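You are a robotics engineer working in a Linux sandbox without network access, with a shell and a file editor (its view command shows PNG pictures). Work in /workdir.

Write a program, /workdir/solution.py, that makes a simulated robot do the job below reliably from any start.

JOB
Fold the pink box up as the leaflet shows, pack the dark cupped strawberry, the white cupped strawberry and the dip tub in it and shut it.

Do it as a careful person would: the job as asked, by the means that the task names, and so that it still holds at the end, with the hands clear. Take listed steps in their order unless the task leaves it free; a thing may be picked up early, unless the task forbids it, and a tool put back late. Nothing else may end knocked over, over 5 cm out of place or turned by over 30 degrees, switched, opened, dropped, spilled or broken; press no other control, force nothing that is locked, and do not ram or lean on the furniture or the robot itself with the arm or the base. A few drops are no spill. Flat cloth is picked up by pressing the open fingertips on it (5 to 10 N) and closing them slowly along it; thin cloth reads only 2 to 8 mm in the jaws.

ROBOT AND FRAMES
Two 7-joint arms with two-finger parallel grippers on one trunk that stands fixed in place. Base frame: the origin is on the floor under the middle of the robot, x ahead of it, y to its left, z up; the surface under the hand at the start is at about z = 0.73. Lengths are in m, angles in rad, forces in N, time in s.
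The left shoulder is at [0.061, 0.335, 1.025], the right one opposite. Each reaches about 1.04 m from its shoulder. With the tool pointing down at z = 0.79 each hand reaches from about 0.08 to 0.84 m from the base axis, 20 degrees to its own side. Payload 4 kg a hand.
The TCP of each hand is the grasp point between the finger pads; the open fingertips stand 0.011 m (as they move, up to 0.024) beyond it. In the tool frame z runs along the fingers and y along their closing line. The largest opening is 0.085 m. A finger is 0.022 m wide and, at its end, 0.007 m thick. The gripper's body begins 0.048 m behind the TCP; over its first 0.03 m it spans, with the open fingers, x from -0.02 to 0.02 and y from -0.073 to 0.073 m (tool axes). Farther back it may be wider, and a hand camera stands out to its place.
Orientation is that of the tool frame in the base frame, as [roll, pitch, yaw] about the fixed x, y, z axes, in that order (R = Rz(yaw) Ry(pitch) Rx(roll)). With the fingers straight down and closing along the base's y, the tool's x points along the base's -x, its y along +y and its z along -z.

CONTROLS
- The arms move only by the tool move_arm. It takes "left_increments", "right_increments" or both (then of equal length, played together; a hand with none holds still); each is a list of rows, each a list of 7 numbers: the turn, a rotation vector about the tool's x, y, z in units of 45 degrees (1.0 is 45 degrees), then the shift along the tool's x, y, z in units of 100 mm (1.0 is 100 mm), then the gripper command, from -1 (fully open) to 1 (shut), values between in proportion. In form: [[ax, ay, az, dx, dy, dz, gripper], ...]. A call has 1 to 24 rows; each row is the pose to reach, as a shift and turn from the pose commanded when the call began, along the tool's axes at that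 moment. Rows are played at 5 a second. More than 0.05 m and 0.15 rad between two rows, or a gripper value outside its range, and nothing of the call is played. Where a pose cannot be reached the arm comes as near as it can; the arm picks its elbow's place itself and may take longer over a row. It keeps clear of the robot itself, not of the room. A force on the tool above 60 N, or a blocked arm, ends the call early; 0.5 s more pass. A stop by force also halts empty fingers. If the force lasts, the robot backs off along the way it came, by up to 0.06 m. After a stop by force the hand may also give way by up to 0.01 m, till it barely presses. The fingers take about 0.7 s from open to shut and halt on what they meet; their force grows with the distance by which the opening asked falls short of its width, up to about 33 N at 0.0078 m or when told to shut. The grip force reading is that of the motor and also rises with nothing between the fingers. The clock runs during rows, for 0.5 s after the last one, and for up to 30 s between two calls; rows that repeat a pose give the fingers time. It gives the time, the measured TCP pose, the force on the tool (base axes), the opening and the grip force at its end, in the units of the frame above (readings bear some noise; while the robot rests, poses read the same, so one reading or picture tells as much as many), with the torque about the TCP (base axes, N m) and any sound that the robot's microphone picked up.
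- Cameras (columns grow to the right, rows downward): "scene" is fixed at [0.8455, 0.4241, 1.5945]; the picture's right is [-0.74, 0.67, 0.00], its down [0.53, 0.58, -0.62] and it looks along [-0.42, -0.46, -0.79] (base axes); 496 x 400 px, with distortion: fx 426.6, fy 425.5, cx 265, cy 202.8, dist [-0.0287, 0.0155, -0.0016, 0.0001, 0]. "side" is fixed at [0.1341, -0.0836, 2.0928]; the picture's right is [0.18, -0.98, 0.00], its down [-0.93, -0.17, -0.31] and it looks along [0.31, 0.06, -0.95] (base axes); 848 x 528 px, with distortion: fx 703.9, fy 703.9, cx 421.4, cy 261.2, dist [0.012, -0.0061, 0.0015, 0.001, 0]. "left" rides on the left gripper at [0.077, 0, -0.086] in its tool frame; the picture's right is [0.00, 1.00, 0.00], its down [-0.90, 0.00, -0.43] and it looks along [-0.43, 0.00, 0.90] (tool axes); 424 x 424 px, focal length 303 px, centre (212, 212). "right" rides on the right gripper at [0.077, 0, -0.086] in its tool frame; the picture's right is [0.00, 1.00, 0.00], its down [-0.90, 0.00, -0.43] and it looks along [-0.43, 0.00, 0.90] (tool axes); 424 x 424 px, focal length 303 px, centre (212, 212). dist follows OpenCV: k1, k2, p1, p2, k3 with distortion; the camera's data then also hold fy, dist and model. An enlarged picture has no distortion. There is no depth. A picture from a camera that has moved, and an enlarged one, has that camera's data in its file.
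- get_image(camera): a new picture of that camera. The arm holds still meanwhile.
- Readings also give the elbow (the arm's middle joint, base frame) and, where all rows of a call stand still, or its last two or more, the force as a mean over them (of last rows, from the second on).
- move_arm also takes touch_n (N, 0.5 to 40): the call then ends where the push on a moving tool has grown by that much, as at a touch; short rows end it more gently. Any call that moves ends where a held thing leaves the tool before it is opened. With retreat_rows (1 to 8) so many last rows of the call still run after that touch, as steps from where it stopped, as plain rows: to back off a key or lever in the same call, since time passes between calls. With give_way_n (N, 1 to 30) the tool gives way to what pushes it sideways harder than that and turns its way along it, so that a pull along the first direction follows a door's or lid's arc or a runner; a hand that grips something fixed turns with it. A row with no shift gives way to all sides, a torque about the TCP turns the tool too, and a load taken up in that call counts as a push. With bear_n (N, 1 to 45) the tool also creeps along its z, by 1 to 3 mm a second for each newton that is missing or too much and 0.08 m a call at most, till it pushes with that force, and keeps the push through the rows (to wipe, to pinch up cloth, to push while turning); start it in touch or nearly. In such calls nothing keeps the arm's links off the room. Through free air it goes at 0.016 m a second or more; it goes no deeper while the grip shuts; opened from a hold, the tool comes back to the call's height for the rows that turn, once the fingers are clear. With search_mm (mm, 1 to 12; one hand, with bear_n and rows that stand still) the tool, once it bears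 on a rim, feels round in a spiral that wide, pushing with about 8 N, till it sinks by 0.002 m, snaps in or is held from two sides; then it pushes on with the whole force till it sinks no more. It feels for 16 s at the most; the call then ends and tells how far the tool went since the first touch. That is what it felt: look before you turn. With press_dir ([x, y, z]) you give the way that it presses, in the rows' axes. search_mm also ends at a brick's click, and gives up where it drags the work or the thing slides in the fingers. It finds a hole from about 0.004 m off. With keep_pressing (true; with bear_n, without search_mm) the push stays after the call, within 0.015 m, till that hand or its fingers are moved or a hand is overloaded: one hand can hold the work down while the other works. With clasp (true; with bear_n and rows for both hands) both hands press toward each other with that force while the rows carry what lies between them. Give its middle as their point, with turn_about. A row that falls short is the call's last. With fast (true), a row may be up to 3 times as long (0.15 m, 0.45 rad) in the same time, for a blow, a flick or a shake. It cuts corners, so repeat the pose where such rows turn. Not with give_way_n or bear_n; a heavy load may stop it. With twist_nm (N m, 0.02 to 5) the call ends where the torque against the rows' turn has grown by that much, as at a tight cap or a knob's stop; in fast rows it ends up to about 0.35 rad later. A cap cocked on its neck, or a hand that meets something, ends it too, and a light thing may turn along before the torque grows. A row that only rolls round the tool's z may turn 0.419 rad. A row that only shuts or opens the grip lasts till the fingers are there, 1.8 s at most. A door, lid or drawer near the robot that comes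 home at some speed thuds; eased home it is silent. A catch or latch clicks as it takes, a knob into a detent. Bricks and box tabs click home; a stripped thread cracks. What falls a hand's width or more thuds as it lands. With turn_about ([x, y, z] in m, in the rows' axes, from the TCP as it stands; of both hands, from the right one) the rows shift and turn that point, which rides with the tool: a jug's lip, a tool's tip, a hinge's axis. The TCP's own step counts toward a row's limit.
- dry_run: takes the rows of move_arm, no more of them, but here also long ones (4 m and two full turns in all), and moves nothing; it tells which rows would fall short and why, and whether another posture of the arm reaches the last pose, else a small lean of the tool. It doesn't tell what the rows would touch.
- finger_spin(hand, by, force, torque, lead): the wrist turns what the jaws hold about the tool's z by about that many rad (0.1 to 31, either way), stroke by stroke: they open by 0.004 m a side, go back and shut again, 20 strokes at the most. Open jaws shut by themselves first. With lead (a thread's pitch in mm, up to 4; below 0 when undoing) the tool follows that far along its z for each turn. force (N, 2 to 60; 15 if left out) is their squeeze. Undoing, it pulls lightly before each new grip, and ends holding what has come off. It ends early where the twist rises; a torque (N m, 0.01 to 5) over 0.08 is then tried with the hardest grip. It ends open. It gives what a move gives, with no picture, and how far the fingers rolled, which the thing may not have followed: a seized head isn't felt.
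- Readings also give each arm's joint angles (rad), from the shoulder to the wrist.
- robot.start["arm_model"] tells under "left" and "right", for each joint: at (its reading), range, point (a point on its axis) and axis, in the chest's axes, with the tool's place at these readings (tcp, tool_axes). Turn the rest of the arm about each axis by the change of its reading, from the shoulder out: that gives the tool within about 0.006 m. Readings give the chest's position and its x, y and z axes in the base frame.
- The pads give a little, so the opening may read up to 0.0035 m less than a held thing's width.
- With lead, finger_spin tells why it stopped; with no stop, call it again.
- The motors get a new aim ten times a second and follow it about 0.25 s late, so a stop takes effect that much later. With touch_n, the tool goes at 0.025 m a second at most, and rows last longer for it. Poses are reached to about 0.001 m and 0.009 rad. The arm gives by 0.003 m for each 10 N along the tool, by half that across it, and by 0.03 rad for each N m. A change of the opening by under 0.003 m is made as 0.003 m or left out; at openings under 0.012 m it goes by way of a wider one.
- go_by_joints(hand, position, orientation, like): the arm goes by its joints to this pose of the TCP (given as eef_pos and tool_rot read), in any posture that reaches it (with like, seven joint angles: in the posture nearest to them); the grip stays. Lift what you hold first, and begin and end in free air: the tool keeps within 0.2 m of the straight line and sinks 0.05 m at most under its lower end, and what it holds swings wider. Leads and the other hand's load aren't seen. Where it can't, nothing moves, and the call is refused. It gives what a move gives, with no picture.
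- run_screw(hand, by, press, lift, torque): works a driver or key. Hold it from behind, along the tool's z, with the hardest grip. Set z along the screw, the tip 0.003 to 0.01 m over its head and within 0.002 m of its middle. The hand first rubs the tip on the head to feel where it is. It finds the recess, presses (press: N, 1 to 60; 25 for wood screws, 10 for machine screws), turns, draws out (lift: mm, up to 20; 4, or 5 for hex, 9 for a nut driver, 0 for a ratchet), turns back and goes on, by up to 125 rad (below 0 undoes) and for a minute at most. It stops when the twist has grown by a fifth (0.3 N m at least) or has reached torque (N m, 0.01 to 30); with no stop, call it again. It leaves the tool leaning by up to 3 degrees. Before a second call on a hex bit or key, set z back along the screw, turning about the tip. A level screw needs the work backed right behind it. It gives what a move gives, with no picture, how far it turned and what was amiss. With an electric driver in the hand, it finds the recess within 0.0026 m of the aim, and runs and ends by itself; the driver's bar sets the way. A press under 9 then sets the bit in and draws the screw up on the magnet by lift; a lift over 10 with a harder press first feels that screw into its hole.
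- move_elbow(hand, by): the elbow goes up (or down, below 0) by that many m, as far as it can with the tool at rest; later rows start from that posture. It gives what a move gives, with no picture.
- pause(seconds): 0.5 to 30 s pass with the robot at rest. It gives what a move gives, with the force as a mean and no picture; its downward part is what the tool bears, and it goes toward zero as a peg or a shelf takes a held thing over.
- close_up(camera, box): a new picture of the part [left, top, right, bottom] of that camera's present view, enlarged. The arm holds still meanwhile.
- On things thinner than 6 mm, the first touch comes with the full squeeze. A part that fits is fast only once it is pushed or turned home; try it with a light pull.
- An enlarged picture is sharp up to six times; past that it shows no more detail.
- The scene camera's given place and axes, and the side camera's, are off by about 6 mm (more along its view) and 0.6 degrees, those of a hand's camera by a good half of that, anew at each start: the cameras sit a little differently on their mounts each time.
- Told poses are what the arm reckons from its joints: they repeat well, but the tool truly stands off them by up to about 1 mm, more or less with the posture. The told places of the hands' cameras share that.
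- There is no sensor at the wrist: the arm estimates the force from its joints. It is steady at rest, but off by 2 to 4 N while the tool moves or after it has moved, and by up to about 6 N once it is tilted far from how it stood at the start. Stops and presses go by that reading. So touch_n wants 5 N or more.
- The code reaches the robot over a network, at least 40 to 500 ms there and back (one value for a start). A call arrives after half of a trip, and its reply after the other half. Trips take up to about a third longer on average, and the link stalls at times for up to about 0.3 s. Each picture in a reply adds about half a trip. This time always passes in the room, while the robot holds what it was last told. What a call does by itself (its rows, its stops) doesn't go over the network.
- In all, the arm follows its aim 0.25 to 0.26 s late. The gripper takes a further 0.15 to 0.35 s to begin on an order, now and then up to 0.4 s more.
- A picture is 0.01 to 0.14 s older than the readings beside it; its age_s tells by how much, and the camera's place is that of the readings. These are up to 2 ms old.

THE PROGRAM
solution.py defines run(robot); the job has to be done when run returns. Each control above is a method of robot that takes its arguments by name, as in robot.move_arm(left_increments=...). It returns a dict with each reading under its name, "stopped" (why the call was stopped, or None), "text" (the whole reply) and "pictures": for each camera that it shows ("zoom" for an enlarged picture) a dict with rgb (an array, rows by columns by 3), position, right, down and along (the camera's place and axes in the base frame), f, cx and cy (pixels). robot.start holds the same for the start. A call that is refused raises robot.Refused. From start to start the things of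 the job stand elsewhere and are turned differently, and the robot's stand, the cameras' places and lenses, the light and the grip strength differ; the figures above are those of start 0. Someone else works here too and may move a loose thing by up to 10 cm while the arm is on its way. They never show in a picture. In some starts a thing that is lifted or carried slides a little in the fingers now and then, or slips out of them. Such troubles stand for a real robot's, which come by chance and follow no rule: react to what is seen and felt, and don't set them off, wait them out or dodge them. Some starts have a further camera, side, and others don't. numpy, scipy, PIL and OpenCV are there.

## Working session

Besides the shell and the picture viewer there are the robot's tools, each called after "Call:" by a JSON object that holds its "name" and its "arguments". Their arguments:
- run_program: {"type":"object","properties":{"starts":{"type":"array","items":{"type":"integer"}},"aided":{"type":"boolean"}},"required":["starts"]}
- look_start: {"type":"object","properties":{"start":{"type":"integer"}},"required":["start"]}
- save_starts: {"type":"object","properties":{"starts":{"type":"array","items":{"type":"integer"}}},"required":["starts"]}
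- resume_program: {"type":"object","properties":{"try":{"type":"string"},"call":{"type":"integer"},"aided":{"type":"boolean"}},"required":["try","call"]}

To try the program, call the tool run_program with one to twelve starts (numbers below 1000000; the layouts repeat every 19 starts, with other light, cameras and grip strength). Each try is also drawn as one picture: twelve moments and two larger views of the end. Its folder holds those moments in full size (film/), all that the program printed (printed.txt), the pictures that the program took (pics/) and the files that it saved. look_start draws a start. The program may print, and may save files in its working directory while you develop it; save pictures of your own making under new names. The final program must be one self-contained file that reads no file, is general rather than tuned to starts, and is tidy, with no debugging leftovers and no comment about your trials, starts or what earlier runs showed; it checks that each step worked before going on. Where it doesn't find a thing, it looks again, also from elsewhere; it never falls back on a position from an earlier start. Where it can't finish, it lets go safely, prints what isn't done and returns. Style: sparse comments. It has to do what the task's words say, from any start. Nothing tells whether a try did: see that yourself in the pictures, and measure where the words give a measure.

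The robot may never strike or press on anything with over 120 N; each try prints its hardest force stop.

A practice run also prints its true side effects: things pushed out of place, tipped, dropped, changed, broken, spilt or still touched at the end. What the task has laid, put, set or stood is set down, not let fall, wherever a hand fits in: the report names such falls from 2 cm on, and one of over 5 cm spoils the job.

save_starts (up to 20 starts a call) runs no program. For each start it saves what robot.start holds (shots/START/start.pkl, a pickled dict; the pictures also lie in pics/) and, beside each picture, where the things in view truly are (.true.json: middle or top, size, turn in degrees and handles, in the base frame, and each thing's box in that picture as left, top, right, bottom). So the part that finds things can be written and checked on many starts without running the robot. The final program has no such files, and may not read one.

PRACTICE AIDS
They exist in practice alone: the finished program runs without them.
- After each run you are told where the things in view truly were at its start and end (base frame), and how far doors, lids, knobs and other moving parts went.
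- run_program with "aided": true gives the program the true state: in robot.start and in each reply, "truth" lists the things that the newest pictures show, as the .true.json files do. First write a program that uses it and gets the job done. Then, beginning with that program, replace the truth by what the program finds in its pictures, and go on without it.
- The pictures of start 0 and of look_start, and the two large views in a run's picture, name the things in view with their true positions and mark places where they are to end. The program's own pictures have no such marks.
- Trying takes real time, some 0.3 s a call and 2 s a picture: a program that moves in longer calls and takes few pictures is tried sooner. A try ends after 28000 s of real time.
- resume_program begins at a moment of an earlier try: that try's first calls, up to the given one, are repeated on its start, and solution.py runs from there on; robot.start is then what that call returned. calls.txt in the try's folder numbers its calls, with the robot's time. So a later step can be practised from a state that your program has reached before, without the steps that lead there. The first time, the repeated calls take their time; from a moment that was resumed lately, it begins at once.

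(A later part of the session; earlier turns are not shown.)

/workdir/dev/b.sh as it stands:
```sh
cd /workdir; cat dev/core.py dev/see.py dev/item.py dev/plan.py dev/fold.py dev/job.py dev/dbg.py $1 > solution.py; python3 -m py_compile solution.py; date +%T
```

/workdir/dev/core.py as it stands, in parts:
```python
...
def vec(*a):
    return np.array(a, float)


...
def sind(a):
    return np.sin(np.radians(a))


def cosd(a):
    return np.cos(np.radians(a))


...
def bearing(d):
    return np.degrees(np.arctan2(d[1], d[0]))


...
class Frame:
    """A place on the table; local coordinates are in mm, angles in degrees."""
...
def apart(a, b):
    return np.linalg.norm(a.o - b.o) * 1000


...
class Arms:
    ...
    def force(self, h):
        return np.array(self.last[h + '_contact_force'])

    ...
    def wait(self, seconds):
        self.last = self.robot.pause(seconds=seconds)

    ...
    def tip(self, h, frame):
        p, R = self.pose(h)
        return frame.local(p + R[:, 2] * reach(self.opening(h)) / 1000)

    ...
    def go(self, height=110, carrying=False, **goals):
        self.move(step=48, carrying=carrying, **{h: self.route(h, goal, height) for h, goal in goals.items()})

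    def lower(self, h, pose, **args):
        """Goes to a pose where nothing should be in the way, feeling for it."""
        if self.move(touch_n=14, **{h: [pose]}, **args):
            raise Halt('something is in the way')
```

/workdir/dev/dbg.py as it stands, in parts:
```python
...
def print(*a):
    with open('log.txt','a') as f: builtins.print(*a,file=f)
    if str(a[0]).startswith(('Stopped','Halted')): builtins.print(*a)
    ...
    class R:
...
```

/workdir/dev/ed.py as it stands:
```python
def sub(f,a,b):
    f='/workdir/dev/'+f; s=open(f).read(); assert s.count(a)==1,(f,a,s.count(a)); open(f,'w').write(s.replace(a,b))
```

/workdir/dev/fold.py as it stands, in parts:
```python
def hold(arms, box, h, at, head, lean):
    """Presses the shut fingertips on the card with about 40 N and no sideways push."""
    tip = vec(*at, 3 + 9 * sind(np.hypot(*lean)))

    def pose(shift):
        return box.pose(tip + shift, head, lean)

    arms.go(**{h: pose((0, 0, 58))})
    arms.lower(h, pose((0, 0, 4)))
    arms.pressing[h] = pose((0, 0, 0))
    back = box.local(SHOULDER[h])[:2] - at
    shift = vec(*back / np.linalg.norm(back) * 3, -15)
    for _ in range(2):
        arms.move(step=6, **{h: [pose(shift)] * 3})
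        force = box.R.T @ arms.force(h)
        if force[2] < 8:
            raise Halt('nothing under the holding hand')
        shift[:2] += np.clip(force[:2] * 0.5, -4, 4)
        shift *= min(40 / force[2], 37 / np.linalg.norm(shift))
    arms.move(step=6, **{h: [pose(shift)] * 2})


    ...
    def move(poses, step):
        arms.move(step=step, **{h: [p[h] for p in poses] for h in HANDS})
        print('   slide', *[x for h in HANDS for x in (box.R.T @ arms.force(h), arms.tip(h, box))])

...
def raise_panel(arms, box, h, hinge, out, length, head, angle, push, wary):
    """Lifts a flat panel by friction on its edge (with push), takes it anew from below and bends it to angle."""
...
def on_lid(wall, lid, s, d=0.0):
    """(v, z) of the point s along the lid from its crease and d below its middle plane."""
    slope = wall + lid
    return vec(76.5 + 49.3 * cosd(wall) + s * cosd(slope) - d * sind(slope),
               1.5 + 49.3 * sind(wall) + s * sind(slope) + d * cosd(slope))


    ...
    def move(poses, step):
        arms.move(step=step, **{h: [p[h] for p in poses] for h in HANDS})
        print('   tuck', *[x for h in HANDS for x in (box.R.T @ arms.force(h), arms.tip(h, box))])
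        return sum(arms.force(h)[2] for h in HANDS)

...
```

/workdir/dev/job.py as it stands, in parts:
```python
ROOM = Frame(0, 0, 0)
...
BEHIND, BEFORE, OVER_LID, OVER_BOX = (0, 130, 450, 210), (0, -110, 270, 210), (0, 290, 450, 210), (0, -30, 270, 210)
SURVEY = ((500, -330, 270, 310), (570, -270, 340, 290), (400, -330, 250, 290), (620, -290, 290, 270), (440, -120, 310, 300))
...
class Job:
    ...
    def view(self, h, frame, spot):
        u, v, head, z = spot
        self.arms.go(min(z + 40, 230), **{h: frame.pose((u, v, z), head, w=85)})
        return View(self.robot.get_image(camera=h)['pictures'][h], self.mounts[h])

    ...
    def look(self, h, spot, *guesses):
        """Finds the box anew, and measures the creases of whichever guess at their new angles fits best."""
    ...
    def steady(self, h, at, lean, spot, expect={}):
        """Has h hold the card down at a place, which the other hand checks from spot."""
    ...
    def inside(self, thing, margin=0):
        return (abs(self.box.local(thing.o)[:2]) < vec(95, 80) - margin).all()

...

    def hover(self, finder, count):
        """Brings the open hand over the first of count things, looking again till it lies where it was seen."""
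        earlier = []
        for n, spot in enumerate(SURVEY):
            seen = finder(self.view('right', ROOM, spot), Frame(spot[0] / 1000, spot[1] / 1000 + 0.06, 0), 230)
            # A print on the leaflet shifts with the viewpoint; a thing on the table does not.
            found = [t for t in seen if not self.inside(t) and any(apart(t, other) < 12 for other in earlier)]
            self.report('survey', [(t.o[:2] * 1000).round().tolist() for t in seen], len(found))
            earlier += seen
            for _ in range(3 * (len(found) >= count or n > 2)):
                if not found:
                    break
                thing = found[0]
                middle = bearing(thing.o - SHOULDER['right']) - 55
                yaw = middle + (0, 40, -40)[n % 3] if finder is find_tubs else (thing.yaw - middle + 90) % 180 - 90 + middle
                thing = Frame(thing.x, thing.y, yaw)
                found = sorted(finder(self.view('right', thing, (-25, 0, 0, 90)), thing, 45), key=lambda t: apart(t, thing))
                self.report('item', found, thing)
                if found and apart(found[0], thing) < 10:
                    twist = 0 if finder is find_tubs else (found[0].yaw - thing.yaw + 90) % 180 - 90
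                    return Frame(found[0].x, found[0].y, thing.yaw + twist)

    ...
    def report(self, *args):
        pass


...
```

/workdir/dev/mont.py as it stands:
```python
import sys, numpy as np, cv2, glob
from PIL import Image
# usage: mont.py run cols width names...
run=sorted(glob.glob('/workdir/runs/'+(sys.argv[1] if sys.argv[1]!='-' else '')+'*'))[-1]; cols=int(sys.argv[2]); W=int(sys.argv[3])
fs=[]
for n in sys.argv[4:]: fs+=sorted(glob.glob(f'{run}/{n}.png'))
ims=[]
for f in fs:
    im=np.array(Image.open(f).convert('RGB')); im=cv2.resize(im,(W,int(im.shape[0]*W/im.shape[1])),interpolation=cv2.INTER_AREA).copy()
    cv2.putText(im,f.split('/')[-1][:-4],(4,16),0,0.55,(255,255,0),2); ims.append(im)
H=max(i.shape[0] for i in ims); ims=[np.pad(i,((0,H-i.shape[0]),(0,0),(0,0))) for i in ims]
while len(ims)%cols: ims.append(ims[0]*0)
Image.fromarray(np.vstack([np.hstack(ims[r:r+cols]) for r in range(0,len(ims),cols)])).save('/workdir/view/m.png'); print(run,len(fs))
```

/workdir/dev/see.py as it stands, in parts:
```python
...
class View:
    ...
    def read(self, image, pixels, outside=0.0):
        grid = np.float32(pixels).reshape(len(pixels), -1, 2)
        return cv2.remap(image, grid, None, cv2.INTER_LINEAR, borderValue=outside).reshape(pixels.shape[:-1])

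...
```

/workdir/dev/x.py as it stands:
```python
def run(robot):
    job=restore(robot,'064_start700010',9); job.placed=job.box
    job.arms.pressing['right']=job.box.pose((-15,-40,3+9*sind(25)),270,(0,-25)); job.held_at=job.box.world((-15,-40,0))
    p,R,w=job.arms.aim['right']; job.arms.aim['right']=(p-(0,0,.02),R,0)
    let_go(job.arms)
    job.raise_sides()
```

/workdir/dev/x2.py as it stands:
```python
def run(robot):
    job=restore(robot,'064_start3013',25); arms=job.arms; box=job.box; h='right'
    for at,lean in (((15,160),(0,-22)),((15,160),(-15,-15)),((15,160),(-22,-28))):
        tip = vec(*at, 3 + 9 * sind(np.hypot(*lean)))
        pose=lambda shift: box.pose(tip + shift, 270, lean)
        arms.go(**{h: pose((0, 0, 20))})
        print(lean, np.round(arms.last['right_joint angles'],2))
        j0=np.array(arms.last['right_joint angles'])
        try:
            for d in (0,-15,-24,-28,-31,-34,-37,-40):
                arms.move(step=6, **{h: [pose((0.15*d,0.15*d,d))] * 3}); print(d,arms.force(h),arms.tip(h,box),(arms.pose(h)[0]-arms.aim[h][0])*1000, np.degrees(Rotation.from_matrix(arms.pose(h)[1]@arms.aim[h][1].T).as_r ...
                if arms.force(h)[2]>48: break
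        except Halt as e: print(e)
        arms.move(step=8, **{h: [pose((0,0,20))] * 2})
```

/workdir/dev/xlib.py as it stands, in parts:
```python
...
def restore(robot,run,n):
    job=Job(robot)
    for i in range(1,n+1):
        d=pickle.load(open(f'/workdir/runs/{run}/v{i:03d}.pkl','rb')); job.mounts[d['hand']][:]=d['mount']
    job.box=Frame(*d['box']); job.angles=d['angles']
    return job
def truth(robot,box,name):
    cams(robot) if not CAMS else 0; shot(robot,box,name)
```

Call:
{"name": "resume_program", "arguments": {"try": "064_start700010", "call": 30, "aided": true}}

```text
start 700010: the program ran to its end; ended at 169 s after 44 calls; force stops 0; side effects: berry box is still touched; picture: runs/065_start700010/film.png
truly, at the start (base frame, m): pink box middle [0.54, 0.007, 0.731], turned 12.0 degrees; dark cupped strawberry middle [0.673, -0.204, 0.752], turned 103.0 degrees; pink box inside top [0.54, 0.009, 0.733], turned 12.0 degrees; white cupped strawberry middle [0.688, -0.272, 0.752], turned 103.0 degrees; dip tub middle [0.705, -0.34, 0.749], turned 13.0 degrees; pink box left back ear middle [0.407, 0.083, 0.731], turned to 0.0 degrees (shut 90.0, open 0.0); pink box left side middle [0.427, -0.016, 0.731], turned to -0.0 degrees (shut 90.0, open 0.0); pink box back wall middle [0.52, 0.107, 0.731], turned to -0.0 degrees (shut 90.0, open 0.0); pink box left lid wing middle [0.397, 0.182, 0.731], turned to 0.0 degrees (shut 90.0, open 0.0); pink box lid middle [0.501, 0.201, 0.731], turned to 0.0 degrees (shut 90.0, open 0.0); pink box left front ear middle [0.447, -0.116, 0.731], turned to -0.0 degrees (shut 90.0, open 0.0); pink box front wall middle [0.561, -0.092, 0.731], turned to -0.0 degrees (shut 90.0,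 open 0.0); pink box right back ear middle [0.634, 0.129, 0.731], turned to 0.0 degrees (shut 90.0, open 0.0); pink box right side middle [0.654, 0.031, 0.731], turned to 0.0 degrees (shut 90.0, open 0.0); pink box wall top middle [0.566, -0.119, 0.731], turned to -0.0 degrees (shut 90.0, open 0.0); pink box right lid wing middle [0.604, 0.225, 0.731], turned to 0.0 degrees (shut 90.0, open 0.0)
truly, at the end (base frame, m): pink box middle [0.538, 0.077, 0.731], turned 5.0 degrees; dark cupped strawberry middle [0.673, -0.204, 0.752], turned 103.0 degrees; pink box inside top [0.538, 0.079, 0.733], turned 5.0 degrees; white cupped strawberry middle [0.688, -0.272, 0.752], turned 103.0 degrees; dip tub middle [0.705, -0.34, 0.749], turned 13.0 degrees; pink box front wall middle [0.547, -0.024, 0.732], turned to 0.2 degrees (shut 90.0, open 0.0); pink box wall top middle [0.55, -0.052, 0.732], turned to -0.0 degrees (shut 90.0, open 0.0); pink box right side middle [0.627, 0.085, 0.756], turned to 94.0 degrees (shut 90.0, open 0.0); pink box inner wall middle [0.552, -0.079, 0.732], turned to -0.0 degrees (shut 90.0, open 0.0); pink box left side middle [0.449, 0.069, 0.756], turned to 94.4 degrees (shut 90.0, open 0.0); pink box right front ear middle [0.655, -0.008, 0.757], turned to -41.5 degrees (shut 90.0, open 0.0); pink box left front ear middle [0.438, -0.028, 0.757], turned to -41.7 degrees (shut 90.0, open 0.0); pink box back wall middle [0.529, 0.178, 0.732], turned to 0.1 degrees (shut 90.0, open 0.0); pink box right back ear middle [0.637, 0.18, 0.757], turned to -41.5 degrees (shut 90.0, open 0.0); pink box left back ear middle [0.422, 0.16, 0.757], turned to -43.3 degrees (shut 90.0, open 0.0); pink box lid middle [0.52, 0.273, 0.732], turned to -0.1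 degrees (shut 90.0, open 0.0)
truly, parts that move: pink box left back ear turns from 90 (shut) to 0 (open) degrees: 0 at the start, -77 to 0.2 on the way, -43.3 at the end; pink box left side turns from 90 (shut) to 0 (open) degrees: -0 at the start, -0 to 160.6 on the way, 94.4 at the end; pink box back wall turns from 90 (shut) to 0 (open) degrees: -0 at the start, -0 to 0.1 on the way, 0.1 at the end; pink box left lid wing turns from 90 (shut) to 0 (open) degrees: 0 at the start, 0 to 0.2 on the way, 0.1 at the end; pink box lid turns from 90 (shut) to 0 (open) degrees: 0 at the start, -0.1 to 0 on the way, -0.1 at the end; pink box left front ear turns from 90 (shut) to 0 (open) degrees: -0 at the start, -74.4 to 0.1 on the way, -41.7 at the end; pink box front wall turns from 90 (shut) to 0 (open) degrees: -0 at the start, -0 to 0.2 on the way, 0.2 at the end; pink box right back ear turns from 90 (shut) to 0 (open) degrees: 0 at the start, -75 to 0.1 on the way, -41.5 at the end
```

```bash
cd /workdir; cat runs/065*/log.txt | sed -E 's/  +/ /g; s/\[ /[/g'; sh dev/b.sh "dev/xlib.py dev/x2.py"
```

```text
75 v1 look 0.75 err [-1.2 -0.7 -0. ] 
 trim right [-6. -2.9 -7. ]
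85 v1 hold [0.6 0.4 37.8]
87 v2 look 0.73 err [-1.4 -0.7 -0.1] 
 edge 48.5 [-2.1 -1. 2.2] [-102.5 36. 1.4]
 lifted [-9.9 2. 1. ] [-85.4 37.3 35. ]
 miss [-6.1 3.5 25.7] [-34.2 35.2 23.6]
 miss [-8.9 4. 20.2] [-29.6 35.4 15. ]
 bent [-6. 3.6 16. ] [-30.6 35.1 15.2]
118 v3 look 0.81 err [-1.1 -0.3 -0.2] ls=95/95 lfe=-41/-42 lbe=-44/-43
124 v4 look 0.82 err [-1. -0.6 -0.2] 
 trim right [-5.8 -3.4 -7.8]
134 v4 hold [-0.8 1. 38.8]
136 v5 look 0.80 err [-1.5 -0.6 -0.1] 
 edge 48.5 [8.2 -1. 1.2] [102.5 36.2 3.6]
 lifted [6.1 3. 1.1] [82.4 38.8 38.6]
 miss [7.2 2.4 16.4] [38.6 35.3 24.1]
 miss [4.8 3.5 14.8] [31.5 35.3 16.5]
 bent [4.4 2.8 13.1] [29.5 35.2 15.8]
168 v6 look 0.84 err [-1.3 -0.5 0. ] rs=94/94 rfe=-41/-42 rbe=-42/-42
05:27:00
```

Call:
{"name": "resume_program", "arguments": {"try": "064_start3013", "call": 144, "aided": true}}

```text
start 3013: the program ran to its end; ended at 415 s after 30 calls; force stops 0; side effects: none; picture: runs/066_start3013/film.png
truly, at the start (base frame, m): pink box middle [0.513, 0.109, 0.731], turned -2.0 degrees; dark cupped strawberry middle [0.663, -0.223, 0.752], turned -4.0 degrees; pink box inside top [0.513, 0.111, 0.733], turned -2.0 degrees; white cupped strawberry middle [0.593, -0.218, 0.752], turned -4.0 degrees; dip tub middle [0.523, -0.213, 0.749], turned -94.0 degrees; pink box back wall middle [0.516, 0.21, 0.731], turned to -0.0 degrees (shut 90.0, open 0.0); pink box lid middle [0.52, 0.306, 0.731], turned to 0.0 degrees (shut 90.0, open 0.0); pink box left back ear middle [0.4, 0.214, 0.731], turned to 0.0 degrees (shut 90.0, open 0.0); pink box right back ear middle [0.632, 0.205, 0.731], turned to 0.0 degrees (shut 90.0, open 0.0); pink box left lid wing middle [0.414, 0.313, 0.731],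 turned to 0.0 degrees (shut 90.0, open 0.0); pink box left side middle [0.396, 0.113, 0.731], turned to 0.0 degrees (shut 90.0, open 0.0); pink box right lid wing middle [0.625, 0.305, 0.731], turned to 0.0 degrees (shut 90.0, open 0.0); pink box right side middle [0.629, 0.105, 0.731], turned to 0.0 degrees (shut 90.0, open 0.0); pink box lid flap middle [0.523, 0.398, 0.731], turned to 0.0 degrees (shut 90.0, open 0.0); pink box front wall middle [0.509, 0.008, 0.731], turned to -0.0 degrees (shut 90.0, open 0.0); pink box left front ear middle [0.393, 0.011, 0.731], turned to -0.0 degrees (shut 90.0, open 0.0)
truly, at the end (base frame, m): pink box middle [0.514, 0.108, 0.732], turned -3.0 degrees; dark cupped strawberry middle [0.663, -0.223, 0.752], turned -4.0 degrees; pink box inside top [0.514, 0.109, 0.733], turned -3.0 degrees; white cupped strawberry middle [0.593, -0.218, 0.752], turned -4.0 degrees; dip tub middle [0.523, -0.213, 0.749], turned -94.0 degrees; pink box back wall middle [0.518, 0.209, 0.732], turned to -0.0 degrees (shut 90.0, open 0.0); pink box lid middle [0.523, 0.305, 0.731], turned to 0.0 degrees (shut 90.0, open 0.0); pink box right back ear middle [0.58, 0.178, 0.755], turned to 90.3 degrees (shut 90.0, open 0.0); pink box left back ear middle [0.454, 0.183, 0.755], turned to 90.7 degrees (shut 90.0, open 0.0); pink box right lid wing middle [0.628, 0.303, 0.732], turned to 0.5 degrees (shut 90.0, open 0.0); pink box left lid wing middle [0.417, 0.312, 0.732], turned to 0.4 degrees (shut 90.0, open 0.0); pink box lid flap middle [0.527, 0.396, 0.732], turned to 0.0 degrees (shut 90.0, open 0.0); pink box right side middle [0.605, 0.104, 0.756], turned to 91.5 degrees (shut 90.0, open 0.0); pink box left side middle [0.423, 0.112,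 0.756], turned to 91.5 degrees (shut 90.0, open 0.0); pink box inner wall middle [0.511, 0.038, 0.757], turned to 90.3 degrees (shut 90.0, open 0.0); pink box wall top middle [0.511, 0.034, 0.781], turned to 88.9 degrees (shut 90.0, open 0.0)
truly, parts that move: pink box back wall turns from 90 (shut) to 0 (open) degrees: -0 at the start, -0.1 to 0.3 on the way, -0 at the end; pink box lid turns from 90 (shut) to 0 (open) degrees: 0 at the start, -0.3 to 0.2 on the way, 0 at the end; pink box left back ear turns from 90 (shut) to 0 (open) degrees: 0 at the start, -75.7 to 158.4 on the way, 90.7 at the end; pink box right back ear turns from 90 (shut) to 0 (open) degrees: 0 at the start, -75.3 to 157.4 on the way, 90.3 at the end; pink box left lid wing turns from 90 (shut) to 0 (open) degrees: 0 at the start, 0 to 0.4 on the way, 0.4 at the end; pink box left side turns from 90 (shut) to 0 (open) degrees: 0 at the start, 0 to 160.1 on the way, 91.5 at the end; pink box right lid wing turns from 90 (shut) to 0 (open) degrees: 0 at the start, 0 to 0.5 on the way, 0.5 at the end; pink box right side turns from 90 (shut) to 0 (open) degrees: 0 at the start, 0 to 159.9 on the way, 91.5 at the end
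```

```bash
cd /workdir; cat runs/066*/log.txt | sed -E 's/  +/ /g; s/\[ /[/g'
```

```text
(0, -22) [0.7 1.2 -0.4 0.9 0.1 0.8 -2.4]
0 [0.1 -1.7 3.5] [15.1 158.5 6.8] [-0. -1.5 0.5] [-0.1 -0. 0. ]
-15 [-2.4 -5.7 19.6] [15.1 158.5 6.4] [2.2 0.5 15. ] [0.4 -0.3 0. ]
-24 [-4.4 -8.1 29.2] [15.2 158.6 6.4] [3.6 1.8 23.9] [0.7 -0.6 -0.1]
-28 [-5. -8.8 33.4] [15.2 158.6 6.3] [4.3 2.3 27.8] [0.8 -0.7 -0. ]
-31 [-5.1 -9.3 36.5] [15.1 158.6 6.3] [4.6 2.7 30.8] [0.9 -0.8 -0. ]
-34 [-6.5 -11.1 40.2] [15.2 158.7 6.2] [5.1 3.2 33.7] [0.9 -0.9 -0.1]
-37 [-6.3 -10.7 42.1] [15.2 158.7 6.2] [5.6 3.5 36.7] [1.2 -1. -0.1]
 >> 377.5 stopped in row 3 (right hand): the arm was blocked; the commanded pose is now the measured one
stopped in row 3 (right hand): the arm was blocked; the commanded pose is now the measured one
(-15, -15) [0.9 1.1 -0.1 1. 0.2 0.7 -2.7]
0 [0.2 -0.8 5.4] [15.8 160.7 6. ] [0.8 0.7 -0.2] [-0. -0. 0.]
-15 [-1.9 -4. 20.6] [15.8 160.7 5.3] [2.9 2.6 14. ] [0.4 -0.5 0. ]
-24 [-4.3 -7. 30.5] [15.8 160.7 5.3] [4.2 3.8 22.9] [0.6 -0.9 0. ]
-28 [-5. -8. 34.7] [15.8 160.7 5.2] [4.8 4.4 26.8] [0.7 -1.1 -0. ]
-31 [-6.4 -9.7 38.5] [15.8 160.7 5.1] [5.2 4.8 29.7] [0.7 -1.1 -0. ]
-34 [-6.4 -9.9 41.5] [15.9 160.8 5.2] [5.7 5.3 32.7] [0.9 -1.3 -0.1]
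-37 [-6.5 -10.6 44.8] [15.8 160.8 5.1] [6.1 5.7 35.6] [1. -1.5 -0.1]
 >> 395.1 stopped in row 3 (right hand): the arm was blocked; the commanded pose is now the measured one
stopped in row 3 (right hand): the arm was blocked; the commanded pose is now the measured one
 trim right [1.3 0.8 -1.7]
(-22, -28) [0.9 1. -0. 1.4 0.2 0.1 -2.7]
0 [-0.6 -3.4 5.9] [16.2 161.6 9. ] [1.2 1.3 0.6] [0.5 -0.1 0. ]
-15 [-2.8 -6.5 20.2] [16.2 161.7 7.6] [3.3 3.4 14. ] [1.1 -0.7 -0. ]
-24 [-6.1 -11. 30.7] [16.2 161.6 7.5] [4.7 4.6 22.8] [1.4 -1.1 -0.1]
-28 [-6.6 -12.1 34.9] [16.3 161.7 7.5] [5.3 5.1 26.7] [1.5 -1.4 -0.2]
-31 [-7. -12.7 38. ] [16.3 161.7 7.5] [5.7 5.5 29.6] [1.8 -1.5 -0.2]
-34 [-8.5 -14.7 41.7] [16.3 161.7 7.4] [6.1 6. 32.5] [1.7 -1.6 -0.2]
-37 [-8.6 -15. 44.9] [16.2 161.7 7.4] [6.5 6.3 35.5] [2. -1.7 -0.2]
 >> 412.8 stopped in row 3 (right hand): the arm was blocked; the commanded pose is now the measured one
stopped in row 3 (right hand): the arm was blocked; the commanded pose is now the measured one
```

```bash
cd /workdir; python3 - <<'E'
exec(open('dev/ed.py').read())
sub('fold.py','min(40 / force[2], 37 / np.linalg.norm(shift))','min(38 / force[2], 34 / np.linalg.norm(shift))')
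sub('fold.py','with about 40 N','with up to 38 N')
open('dev/x.py','w').write('''def run(robot):
    job=restore(robot,'064_start700010',9)
    job.arms.pressing['right']=job.box.pose((-15,-40,3+9*sind(25)),270,(0,-25))
    raise_panel(job.arms,job.box,'left',(-91.5,35),(-1,0),49.3,90,171,12.5,0)
    job.look('left',BEHIND,{'left side':90,'left back ear':-35,'left front ear':-35})
''')
E
sh dev/b.sh "dev/xlib.py dev/x.py"
```

```text
05:37:04
```

Call:
{"name": "resume_program", "arguments": {"try": "064_start700010", "call": 30, "aided": true}}

```text
start 700010: the program ran to its end; ended at 105 s after 13 calls; force stops 0; side effects: berry box is still touched; picture: runs/067_start700010/film.png
truly, at the start (base frame, m): pink box middle [0.54, 0.007, 0.731], turned 12.0 degrees; dark cupped strawberry middle [0.673, -0.204, 0.752], turned 103.0 degrees; pink box inside top [0.54, 0.009, 0.733], turned 12.0 degrees; white cupped strawberry middle [0.688, -0.272, 0.752], turned 103.0 degrees; dip tub middle [0.705, -0.34, 0.749], turned 13.0 degrees; pink box left back ear middle [0.407, 0.083, 0.731], turned to 0.0 degrees (shut 90.0, open 0.0); pink box left side middle [0.427, -0.016, 0.731], turned to -0.0 degrees (shut 90.0, open 0.0); pink box back wall middle [0.52, 0.107, 0.731], turned to -0.0 degrees (shut 90.0, open 0.0); pink box left lid wing middle [0.397, 0.182, 0.731], turned to 0.0 degrees (shut 90.0, open 0.0); pink box lid middle [0.501, 0.201, 0.731], turned to 0.0 degrees (shut 90.0, open 0.0); pink box left front ear middle [0.447, -0.116, 0.731], turned to -0.0 degrees (shut 90.0, open 0.0); pink box front wall middle [0.561, -0.092, 0.731], turned to -0.0 degrees (shut 90.0, open 0.0); pink box right back ear middle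 [0.634, 0.129, 0.731], turned to 0.0 degrees (shut 90.0, open 0.0); pink box right side middle [0.654, 0.031, 0.731], turned to 0.0 degrees (shut 90.0, open 0.0); pink box wall top middle [0.566, -0.119, 0.731], turned to -0.0 degrees (shut 90.0, open 0.0); pink box right lid wing middle [0.604, 0.225, 0.731], turned to 0.0 degrees (shut 90.0, open 0.0)
truly, at the end (base frame, m): pink box middle [0.545, 0.08, 0.731], turned 4.0 degrees; dark cupped strawberry middle [0.673, -0.204, 0.752], turned 103.0 degrees; pink box inside top [0.545, 0.081, 0.733], turned 4.0 degrees; white cupped strawberry middle [0.688, -0.272, 0.752], turned 103.0 degrees; dip tub middle [0.705, -0.34, 0.749], turned 13.0 degrees; pink box front wall middle [0.552, -0.021, 0.732], turned to 0.1 degrees (shut 90.0, open 0.0); pink box wall top middle [0.554, -0.049, 0.732], turned to -0.0 degrees (shut 90.0, open 0.0); pink box left side middle [0.456, 0.073, 0.756], turned to 94.6 degrees (shut 90.0, open 0.0); pink box left front ear middle [0.442, -0.022, 0.758], turned to -43.8 degrees (shut 90.0, open 0.0); pink box inner wall middle [0.556, -0.077, 0.732], turned to -0.0 degrees (shut 90.0, open 0.0); pink box right front ear middle [0.668, -0.015, 0.732], turned to 0.1 degrees (shut 90.0, open 0.0); pink box right side middle [0.661, 0.088, 0.732], turned to 0.2 degrees (shut 90.0, open 0.0); pink box back wall middle [0.538, 0.181, 0.732], turned to 0.1 degrees (shut 90.0, open 0.0); pink box left back ear middle [0.431, 0.165, 0.757], turned to -43.8 degrees (shut 90.0, open 0.0); pink box right back ear middle [0.654, 0.188, 0.732], turned to 0.1 degrees (shut 90.0, open 0.0); pink box lid middle [0.532, 0.276, 0.732], turned to -0.1 degrees (shut 90.0, open 0.0)
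truly, parts that move: pink box left back ear turns from 90 (shut) to 0 (open) degrees: 0 at the start, -77.9 to 0.2 on the way, -43.8 at the end; pink box left side turns from 90 (shut) to 0 (open) degrees: -0 at the start, -0 to 160.9 on the way, 94.6 at the end; pink box back wall turns from 90 (shut) to 0 (open) degrees: -0 at the start, -0 to 0.2 on the way, 0.1 at the end; pink box left lid wing turns from 90 (shut) to 0 (open) degrees: 0 at the start, 0 to 0.2 on the way, 0.1 at the end; pink box lid turns from 90 (shut) to 0 (open) degrees: 0 at the start, -0.1 to 0 on the way, -0.1 at the end; pink box left front ear turns from 90 (shut) to 0 (open) degrees: -0 at the start, -78 to 0.1 on the way, -43.8 at the end; pink box front wall turns from 90 (shut) to 0 (open) degrees: -0 at the start, -0 to 0.1 on the way, 0.1 at the end; pink box right back ear turns from 90 (shut) to 0 (open) degrees: 0 at the start, 0 to 0.1 on the way, 0.1 at the end
```

```bash
cd /workdir; cat runs/067*/log.txt | sed -E 's/  +/ /g; s/\[ /[/g'; for d in runs/064*; do echo == $d; sed -E 's/  +/ /g; s/\[ /[/g' $d/log.txt | awk '/ survey /{c++} /tuck/{t++; if(t==3)print} /look/{l++} /none|left the|MOVED.*back=/{print} END{print c" surveys", l" looks", t" tucks"}' | cut -c1-130; done
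```

```text
 edge 51.9 [-8.8 -1.3 4.4] [-105.9 36. 1.5]
 edge 47.7 [-2.4 3.2 3.3] [-101.7 36.4 3.3]
 lifted [-9.9 3.6 4.2] [-84.9 37.5 35.3]
 miss [-7.7 3.3 24.2] [-34. 34.8 23.4]
 miss [-6.6 1.9 20.2] [-29.5 35.3 15.5]
 bent [-5.3 3.1 17.8] [-30.1 35.1 15.2]
104 v1 look 0.81 err [-1.2 -0.6 -0.1] ls=95/95 lfe=-43/-44 lbe=-44/-44
== runs/064_start1015
 tuck [5.2 -0.9 2. ] [86.4 -2. 103.9] [-3.5 -1. 8. ] [-86.3 -1.4 103.5]
701 v53 look 0.82 MOVED [-2. -5.1 -0. ] err back=93/nan lid=57/nan lw=62/nan rw=50/nan
8 surveys 37 looks 5 tucks
== runs/064_start123456
 tuck [2.4 -3.7 4.5] [85.7 -1.7 106.4] [-1.9 2.7 3.8] [-85.3 -1.8 103.9]
 >> 690.3 stopped in row 6 (left hand): the held thing left the tool; the commanded pose is now the measured one
699 v52 look 0.91 MOVED [0.6 -11.4 0.3] err back=90/nan lid=59/nan lw=50/nan rw=50/nan
7 surveys 37 looks 5 tucks
== runs/064_start2005
 tuck [3. 0.8 4.3] [86.5 -1.3 104.9] [-3.7 0.2 3.2] [-85.2 -1.4 103.3]
 >> 617.2 stopped in row 3 (left hand): the held thing left the tool; the commanded pose is now the measured one
627 v51 look 0.88 MOVED [0.1 -7.4 -0.3] err back=91/nan lid=58/nan lw=48/nan rw=49/nan
6 surveys 37 looks 5 tucks
== runs/064_start3013
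 surveys 22 looks  tucks
== runs/064_start40009
 >> 635.0 stopped in row 15 (left hand): the held thing left the tool; the commanded pose is now the measured one
 tuck [4.1 -2.2 6.6] [85.7 -1.5 105.3] [-2.2 2.7 1.3] [-85.6 -1.4 103.6]
 >> 639.7 stopped in row 6 (left hand): the held thing left the tool; the commanded pose is now the measured one
6 surveys 35 looks 5 tucks
== runs/064_start50004
 tuck [4.9 0.3 3. ] [87.1 -1.5 104.2] [-2.9 2. 3.2] [-86.3 -2.2 103.4]
8 surveys 36 looks 5 tucks
== runs/064_start60020
 >> 709.4 stopped in row 13 (right hand): the held thing left the tool; the commanded pose is now the measured one
 tuck [1.2 0.1 5.3] [86.3 -2.7 104.4] [-0.8 2.6 2.3] [-85.3 -1.8 103.3]
 >> 716.0 stopped in row 5 (right hand): the held thing left the tool; the commanded pose is now the measured one
726 v50 look 0.78 MOVED [-1.9 -10.9 0.3] err back=87/nan lid=62/nan lw=48/nan rw=49/nan
6 surveys 36 looks 5 tucks
== runs/064_start700010
 surveys 7 looks  tucks
== runs/064_start800027
 tuck [4.9 -0.8 4.7] [87.3 -0.6 105.2] [-1.4 3.9 1.8] [-86.1 -0.5 103.9]
 >> 652.3 stopped in row 4 (left hand): the held thing left the tool; the commanded pose is now the measured one
663 v51 look 0.94 MOVED [-0.7 -7. 0. ] err back=92/nan lid=58/nan lw=50/nan rw=50/nan
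7 surveys 36 looks 5 tucks
== runs/064_start900004
 >> 616.0 stopped in row 11 (right hand): the held thing left the tool; the commanded pose is now the measured one
 tuck [2.4 0.5 9.4] [85.3 -1.6 107.7] [-3.7 -0.1 9.2] [-85.2 -1.1 106. ]
 >> 622.8 stopped in row 6 (left hand): the held thing left the tool; the commanded pose is now the measured one
12 surveys 35 looks 5 tucks
```

```bash
cd /workdir
grep -hE "survey|item" runs/064_start900004/log.txt runs/064_start1015/log.txt | cut -c1-120; python3 - <<'E'
import pickle,cv2,numpy as np
from PIL import Image
ims=[pickle.load(open(f'/workdir/runs/064_start900004/v{n:03d}.pkl','rb'))['pic']['rgb'] for n in (37,38,39,40)]
a=np.hstack(ims)
l=Image.open('/workdir/view/r_l1.png').convert('RGB'); print(l.size); l=l.resize((1000,l.size[1]*1000//l.size[0]))
m=np.zeros((424+l.size[1],a.shape[1],3),np.uint8); m[:424]=a; m[424:,:1000]=np.array(l)
Image.fromarray(m).save('/workdir/view/m.png')
E
ls pics | head -20; ls runs/001*/pics runs/002*/pics | head -30
```

```text
494 v37 survey [[674.0, -204.0], [690.0, -272.0]] 0
497 v38 survey [[675.0, -204.0]] 1
502 v39 survey [] 0
505 v40 survey [[675.0, -204.0], [690.0, -272.0]] 2
510 v41 item [ 674. -204.  730.] 13 step 1.0
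532 v43 survey [[689.0, -272.0]] 0
536 v44 survey [] 0
541 v45 survey [] 0
544 v46 survey [[690.0, -272.0]] 1
550 v47 item [ 689.1 -272.4  730. ] 15 step 1.0
573 v49 survey [[706.0, -341.0]] 0
576 v50 survey [] 0
580 v51 survey [] 0
582 v52 survey [[706.0, -341.0]] 1
584 v53 item [ 705.4 -340.2  730. ] -56 step 1.0
565 v39 survey [[559.0, -220.0], [510.0, -269.0]] 0
570 v40 survey [[558.0, -219.0]] 1
575 v41 survey [[559.0, -220.0], [510.0, -269.0]] 2
579 v42 item [ 559.3 -219.8  730. ] -45 step 0.0
603 v44 survey [[510.0, -270.0]] 0
608 v45 survey [[509.0, -269.0]] 1
612 v46 item [ 510. -270.  730.] -41 step 1.0
637 v48 survey [] 0
641 v49 survey [[460.0, -319.0]] 0
645 v50 survey [[461.0, -319.0]] 1
649 v51 item [ 460. -319.  730.] -93 step 1.0
(1080, 1240)
runs/002_start0/pics:
000_left.json
000_left.png
000_right.json
000_right.png
000_scene.json
000_scene.png
000_side.json
000_side.png
001_zoom.json
001_zoom.png
002_zoom.json
002_zoom.png
003_zoom.json
003_zoom.png
004_zoom.json
004_zoom.png
005_zoom.json
005_zoom.png
006_zoom.json
006_zoom.png
007_zoom.json
007_zoom.png
008_zoom.json
008_zoom.png
009_zoom.json
009_zoom.pngls: cannot access 'runs/001*/pics': No such file or directory
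```

View /workdir/view/m.png

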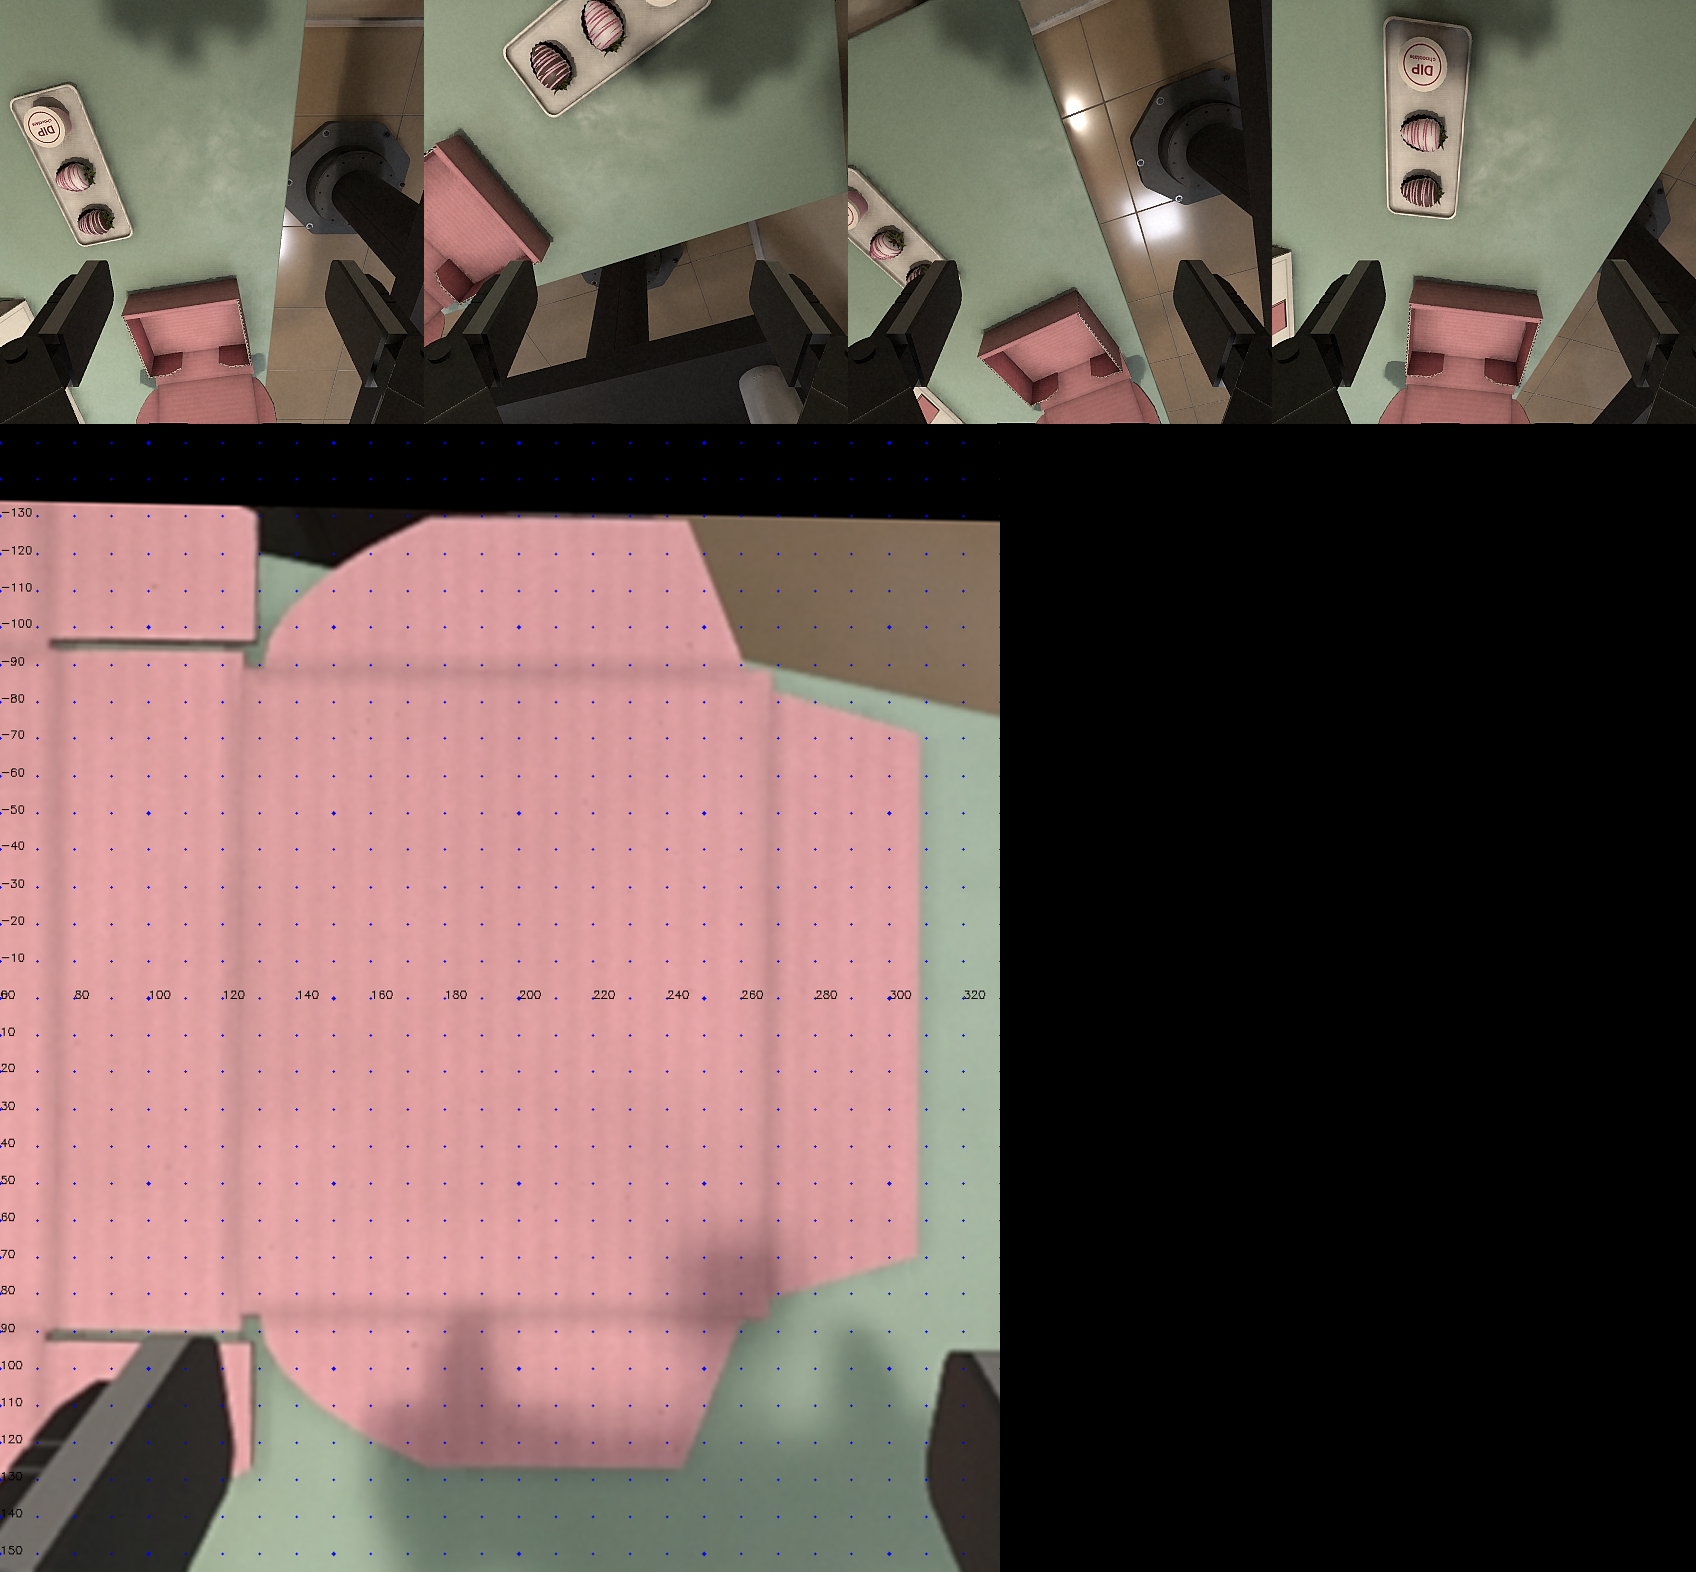

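```bash
cd /workdir; python3 - <<'E'
exec(open('dev/ed.py').read())
s=open('dev/job.py').read()
a=s.index('    def hover('); b=s.index("            for _ in range(3 * (len(found)")
s=s[:a]+'''    def survey(self, finder, spot):
        """The things outside the box that show at the same place from two viewpoints, as prints on the leaflet do not."""
        middle = Frame(spot[0] / 1000, spot[1] / 1000 + 0.06, 0)
        seen = [t for t in finder(self.view('right', ROOM, spot), middle, 230) if not self.inside(t)]
        self.report('survey', [(t.o[:2] * 1000).round().tolist() for t in seen])
        if not seen:
            return []
        toward = bearing(np.mean([t.o for t in seen], 0) - middle.o)
        again = finder(self.view('right', ROOM, spot + vec(cosd(toward), sind(toward), 0, 0) * 80), seen[0], 170)
        self.report('again', [(t.o[:2] * 1000).round().tolist() for t in again])
        return [t for t in again if any(apart(t, other) < 6 for other in seen)]

    def hover(self, finder, count):
        """Brings the open hand over the first of count things, looking again till it lies where it was seen."""
        for n, spot in enumerate(SURVEY):
            found = self.survey(finder, spot)
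'''+s[b:]
open('dev/job.py','w').write(s)
E
ls runs/002_start0/pics/*.png runs/003*/pics/*.png | tr '\n' ' '; python3 dev/mont.py 002 5 360 'pics/0*_zoom'
```

```text
runs/002_start0/pics/000_left.png runs/002_start0/pics/000_right.png runs/002_start0/pics/000_scene.png runs/002_start0/pics/000_side.png runs/002_start0/pics/001_zoom.png runs/002_start0/pics/002_zoom.png runs/002_start0/pics/003_zoom.png runs/002_start0/pics/004_zoom.png runs/002_start0/pics/005_zoom.png runs/002_start0/pics/006_zoom.png runs/002_start0/pics/007_zoom.png runs/002_start0/pics/008_zoom.png runs/002_start0/pics/009_zoom.png runs/003_start0/pics/000_left.png runs/003_start0/pics/000_right.png runs/003_start0/pics/000_scene.png runs/003_start0/pics/000_side.png runs/003_start0/pics/002_zoom.png runs/003_start0/pics/003_zoom.png runs/003_start0/pics/004_zoom.png runs/003_start0/pics/007_left.png runs/003_start0/pics/009_left.png runs/003_start0/pics/012_left.png runs/003_start0/pics/013_zoom.png runs/003_start0/pics/014_zoom.png runs/003_start0/pics/018_scene.png runs/003_start0/pics/019_zoom.png runs/003_start0/pics/020_zoom.png /workdir/runs/002_start0 9
```

View /workdir/view/m.png

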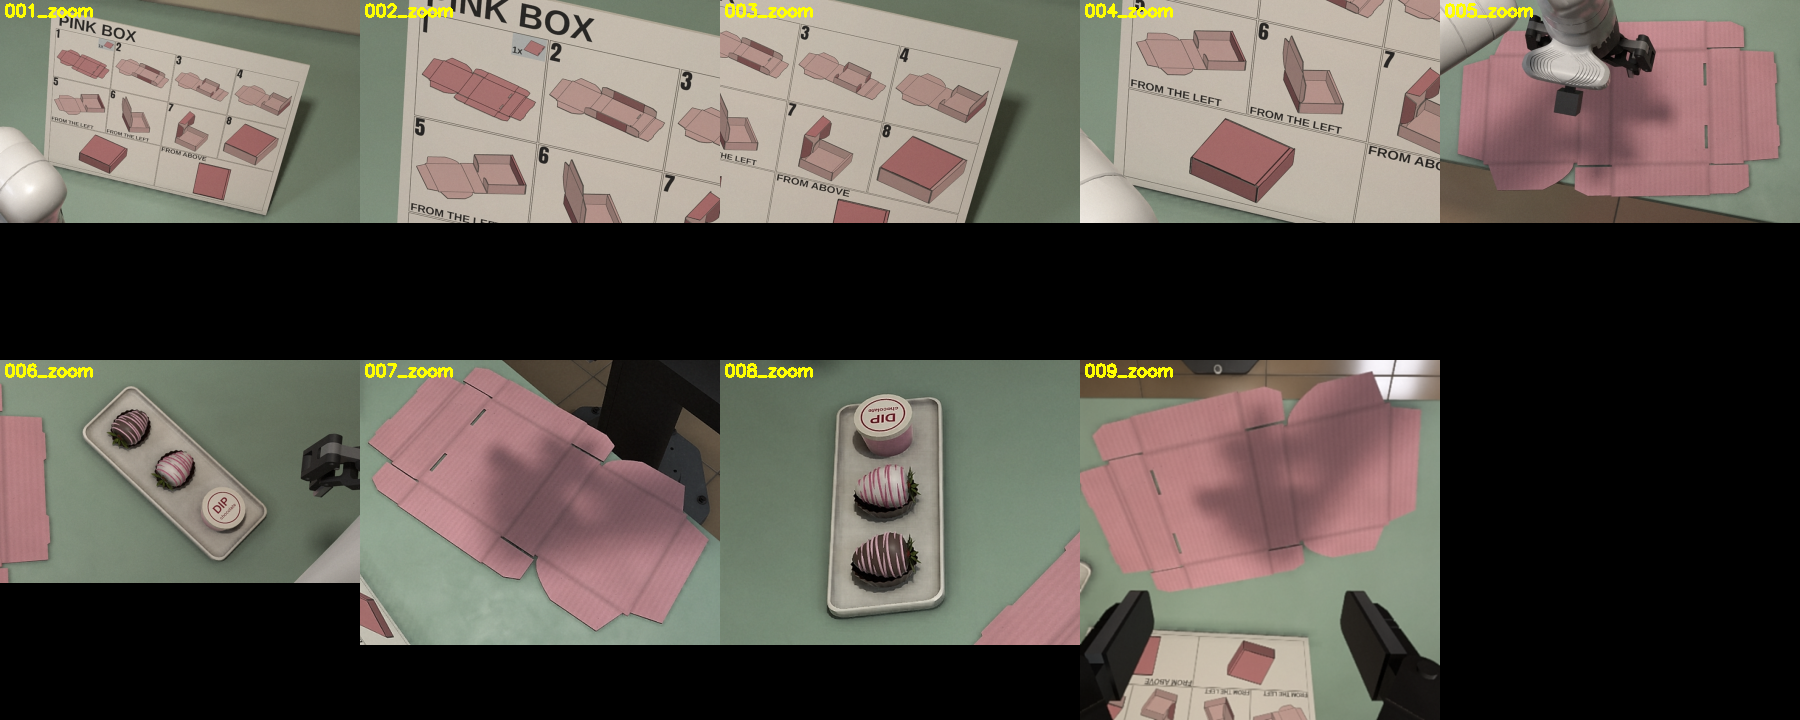

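```bash
cd /workdir; mkdir -p dev/v1; cp dev/{core,see,item,plan,fold,job,dbg}.py dev/v1/
cat > dev/x.py <<'E'
def lift_lid(arms, box, h, push):
    out, length, low = vec(0, 1), 232.5, -1.3

    def pad(r, z, tilt, w=75.0):
        return box.pose((0, 76.5 + r, z + 7 * sind(tilt) - 0.6), 360, out * tilt, w, out * w / 2)

    arms.go(**{h: pad(length + 5, 50, 4.5)})
    arms.lower(h, pad(length + 5, 6, 4.5))
    arms.move(step=5, **{h: [pad(length + 4, low + 0.6, 4.5), pad(length + 1, low, 4.5)] + [pad(length - 4, low, 4.5)] * 2})
    edge = arms.tip(h, box)[1] - 76.5 + 37.5
    print('   edge', round(edge, 1), box.R.T @ arms.force(h), arms.tip(h, box))
    for A in (np.arange(0,6.1),np.arange(8,17,2),np.arange(18,31,2),np.arange(32,47,2)):
        way=[]
        for a in A:
            r = edge - push - np.interp(a, (0, 20), (0, 4))
            way.append(pad(r * cosd(a), low + r * sind(a), 4.5))
        arms.move(step=10, **{h: way}); print('   lift',a,box.R.T @ arms.force(h)); truth(arms.robot,box,f'l{a:.0f}')
    arms.wait(2)
    arms.move(step=14, **{h: [pad(r * cosd(a), low + r * sind(a), 4.5) for a in range(42,20,-4)]+[pad(length+10,80,4.5)]})
    truth(arms.robot,box,'l99')

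def raise_lid(arms, box, h):
    def behind(wall, lid, lean):
        m = min(lean, 90 - wall - lid)
        v, z = on_lid(wall, lid, 183.2, -1.5) - 22 * vec(sind(m), cosd(m))
        return box.pose((0, v, max(z, 4 + 22 * sind(lean))), 90, (0, lean), off=(0, -11))

    arms.go(150, **{h: box.pose((0, 325, 20), 90, (0, 35), off=(0, -11))})
    arms.move(step=16, **{h: [behind(a, 8, np.interp(a, (10, 50, 90), (35, 20, 10))) for a in range(2, 91, 4)]})
    truth(arms.robot,box,'r1')
    arms.move(step=14, **{h: [behind(90, a, 10) for a in range(12, 37, 4)]})
    arms.wait(4); truth(arms.robot,box,'r2')
    way = [behind(90 - a, 36 - a / 2, 10) for a in range(8, 49, 8)]
    arms.move(step=24, **{h: way + [box.pose((0, 270, 230), 90, (0, 10))] * 2})

def run(robot):
    job=restore(robot,'064_start3013',25); job.placed=job.box; arms=job.arms
    held = ('right', (-35, -32), (0, -25))
    job.steady(*held, (0, 200, 450, 210))
    lift_lid(arms,job.box,'left',5)
    raise_lid(arms,job.box,'left')
    job.steady(*held, (0, 300, 450, 290), {'back': 45, 'lid': 16})
    print(job.box.x,job.box.y,job.box.yaw,job.angles)
E
sh dev/b.sh "dev/xlib.py dev/x.py"
```

```text
05:44:13
```

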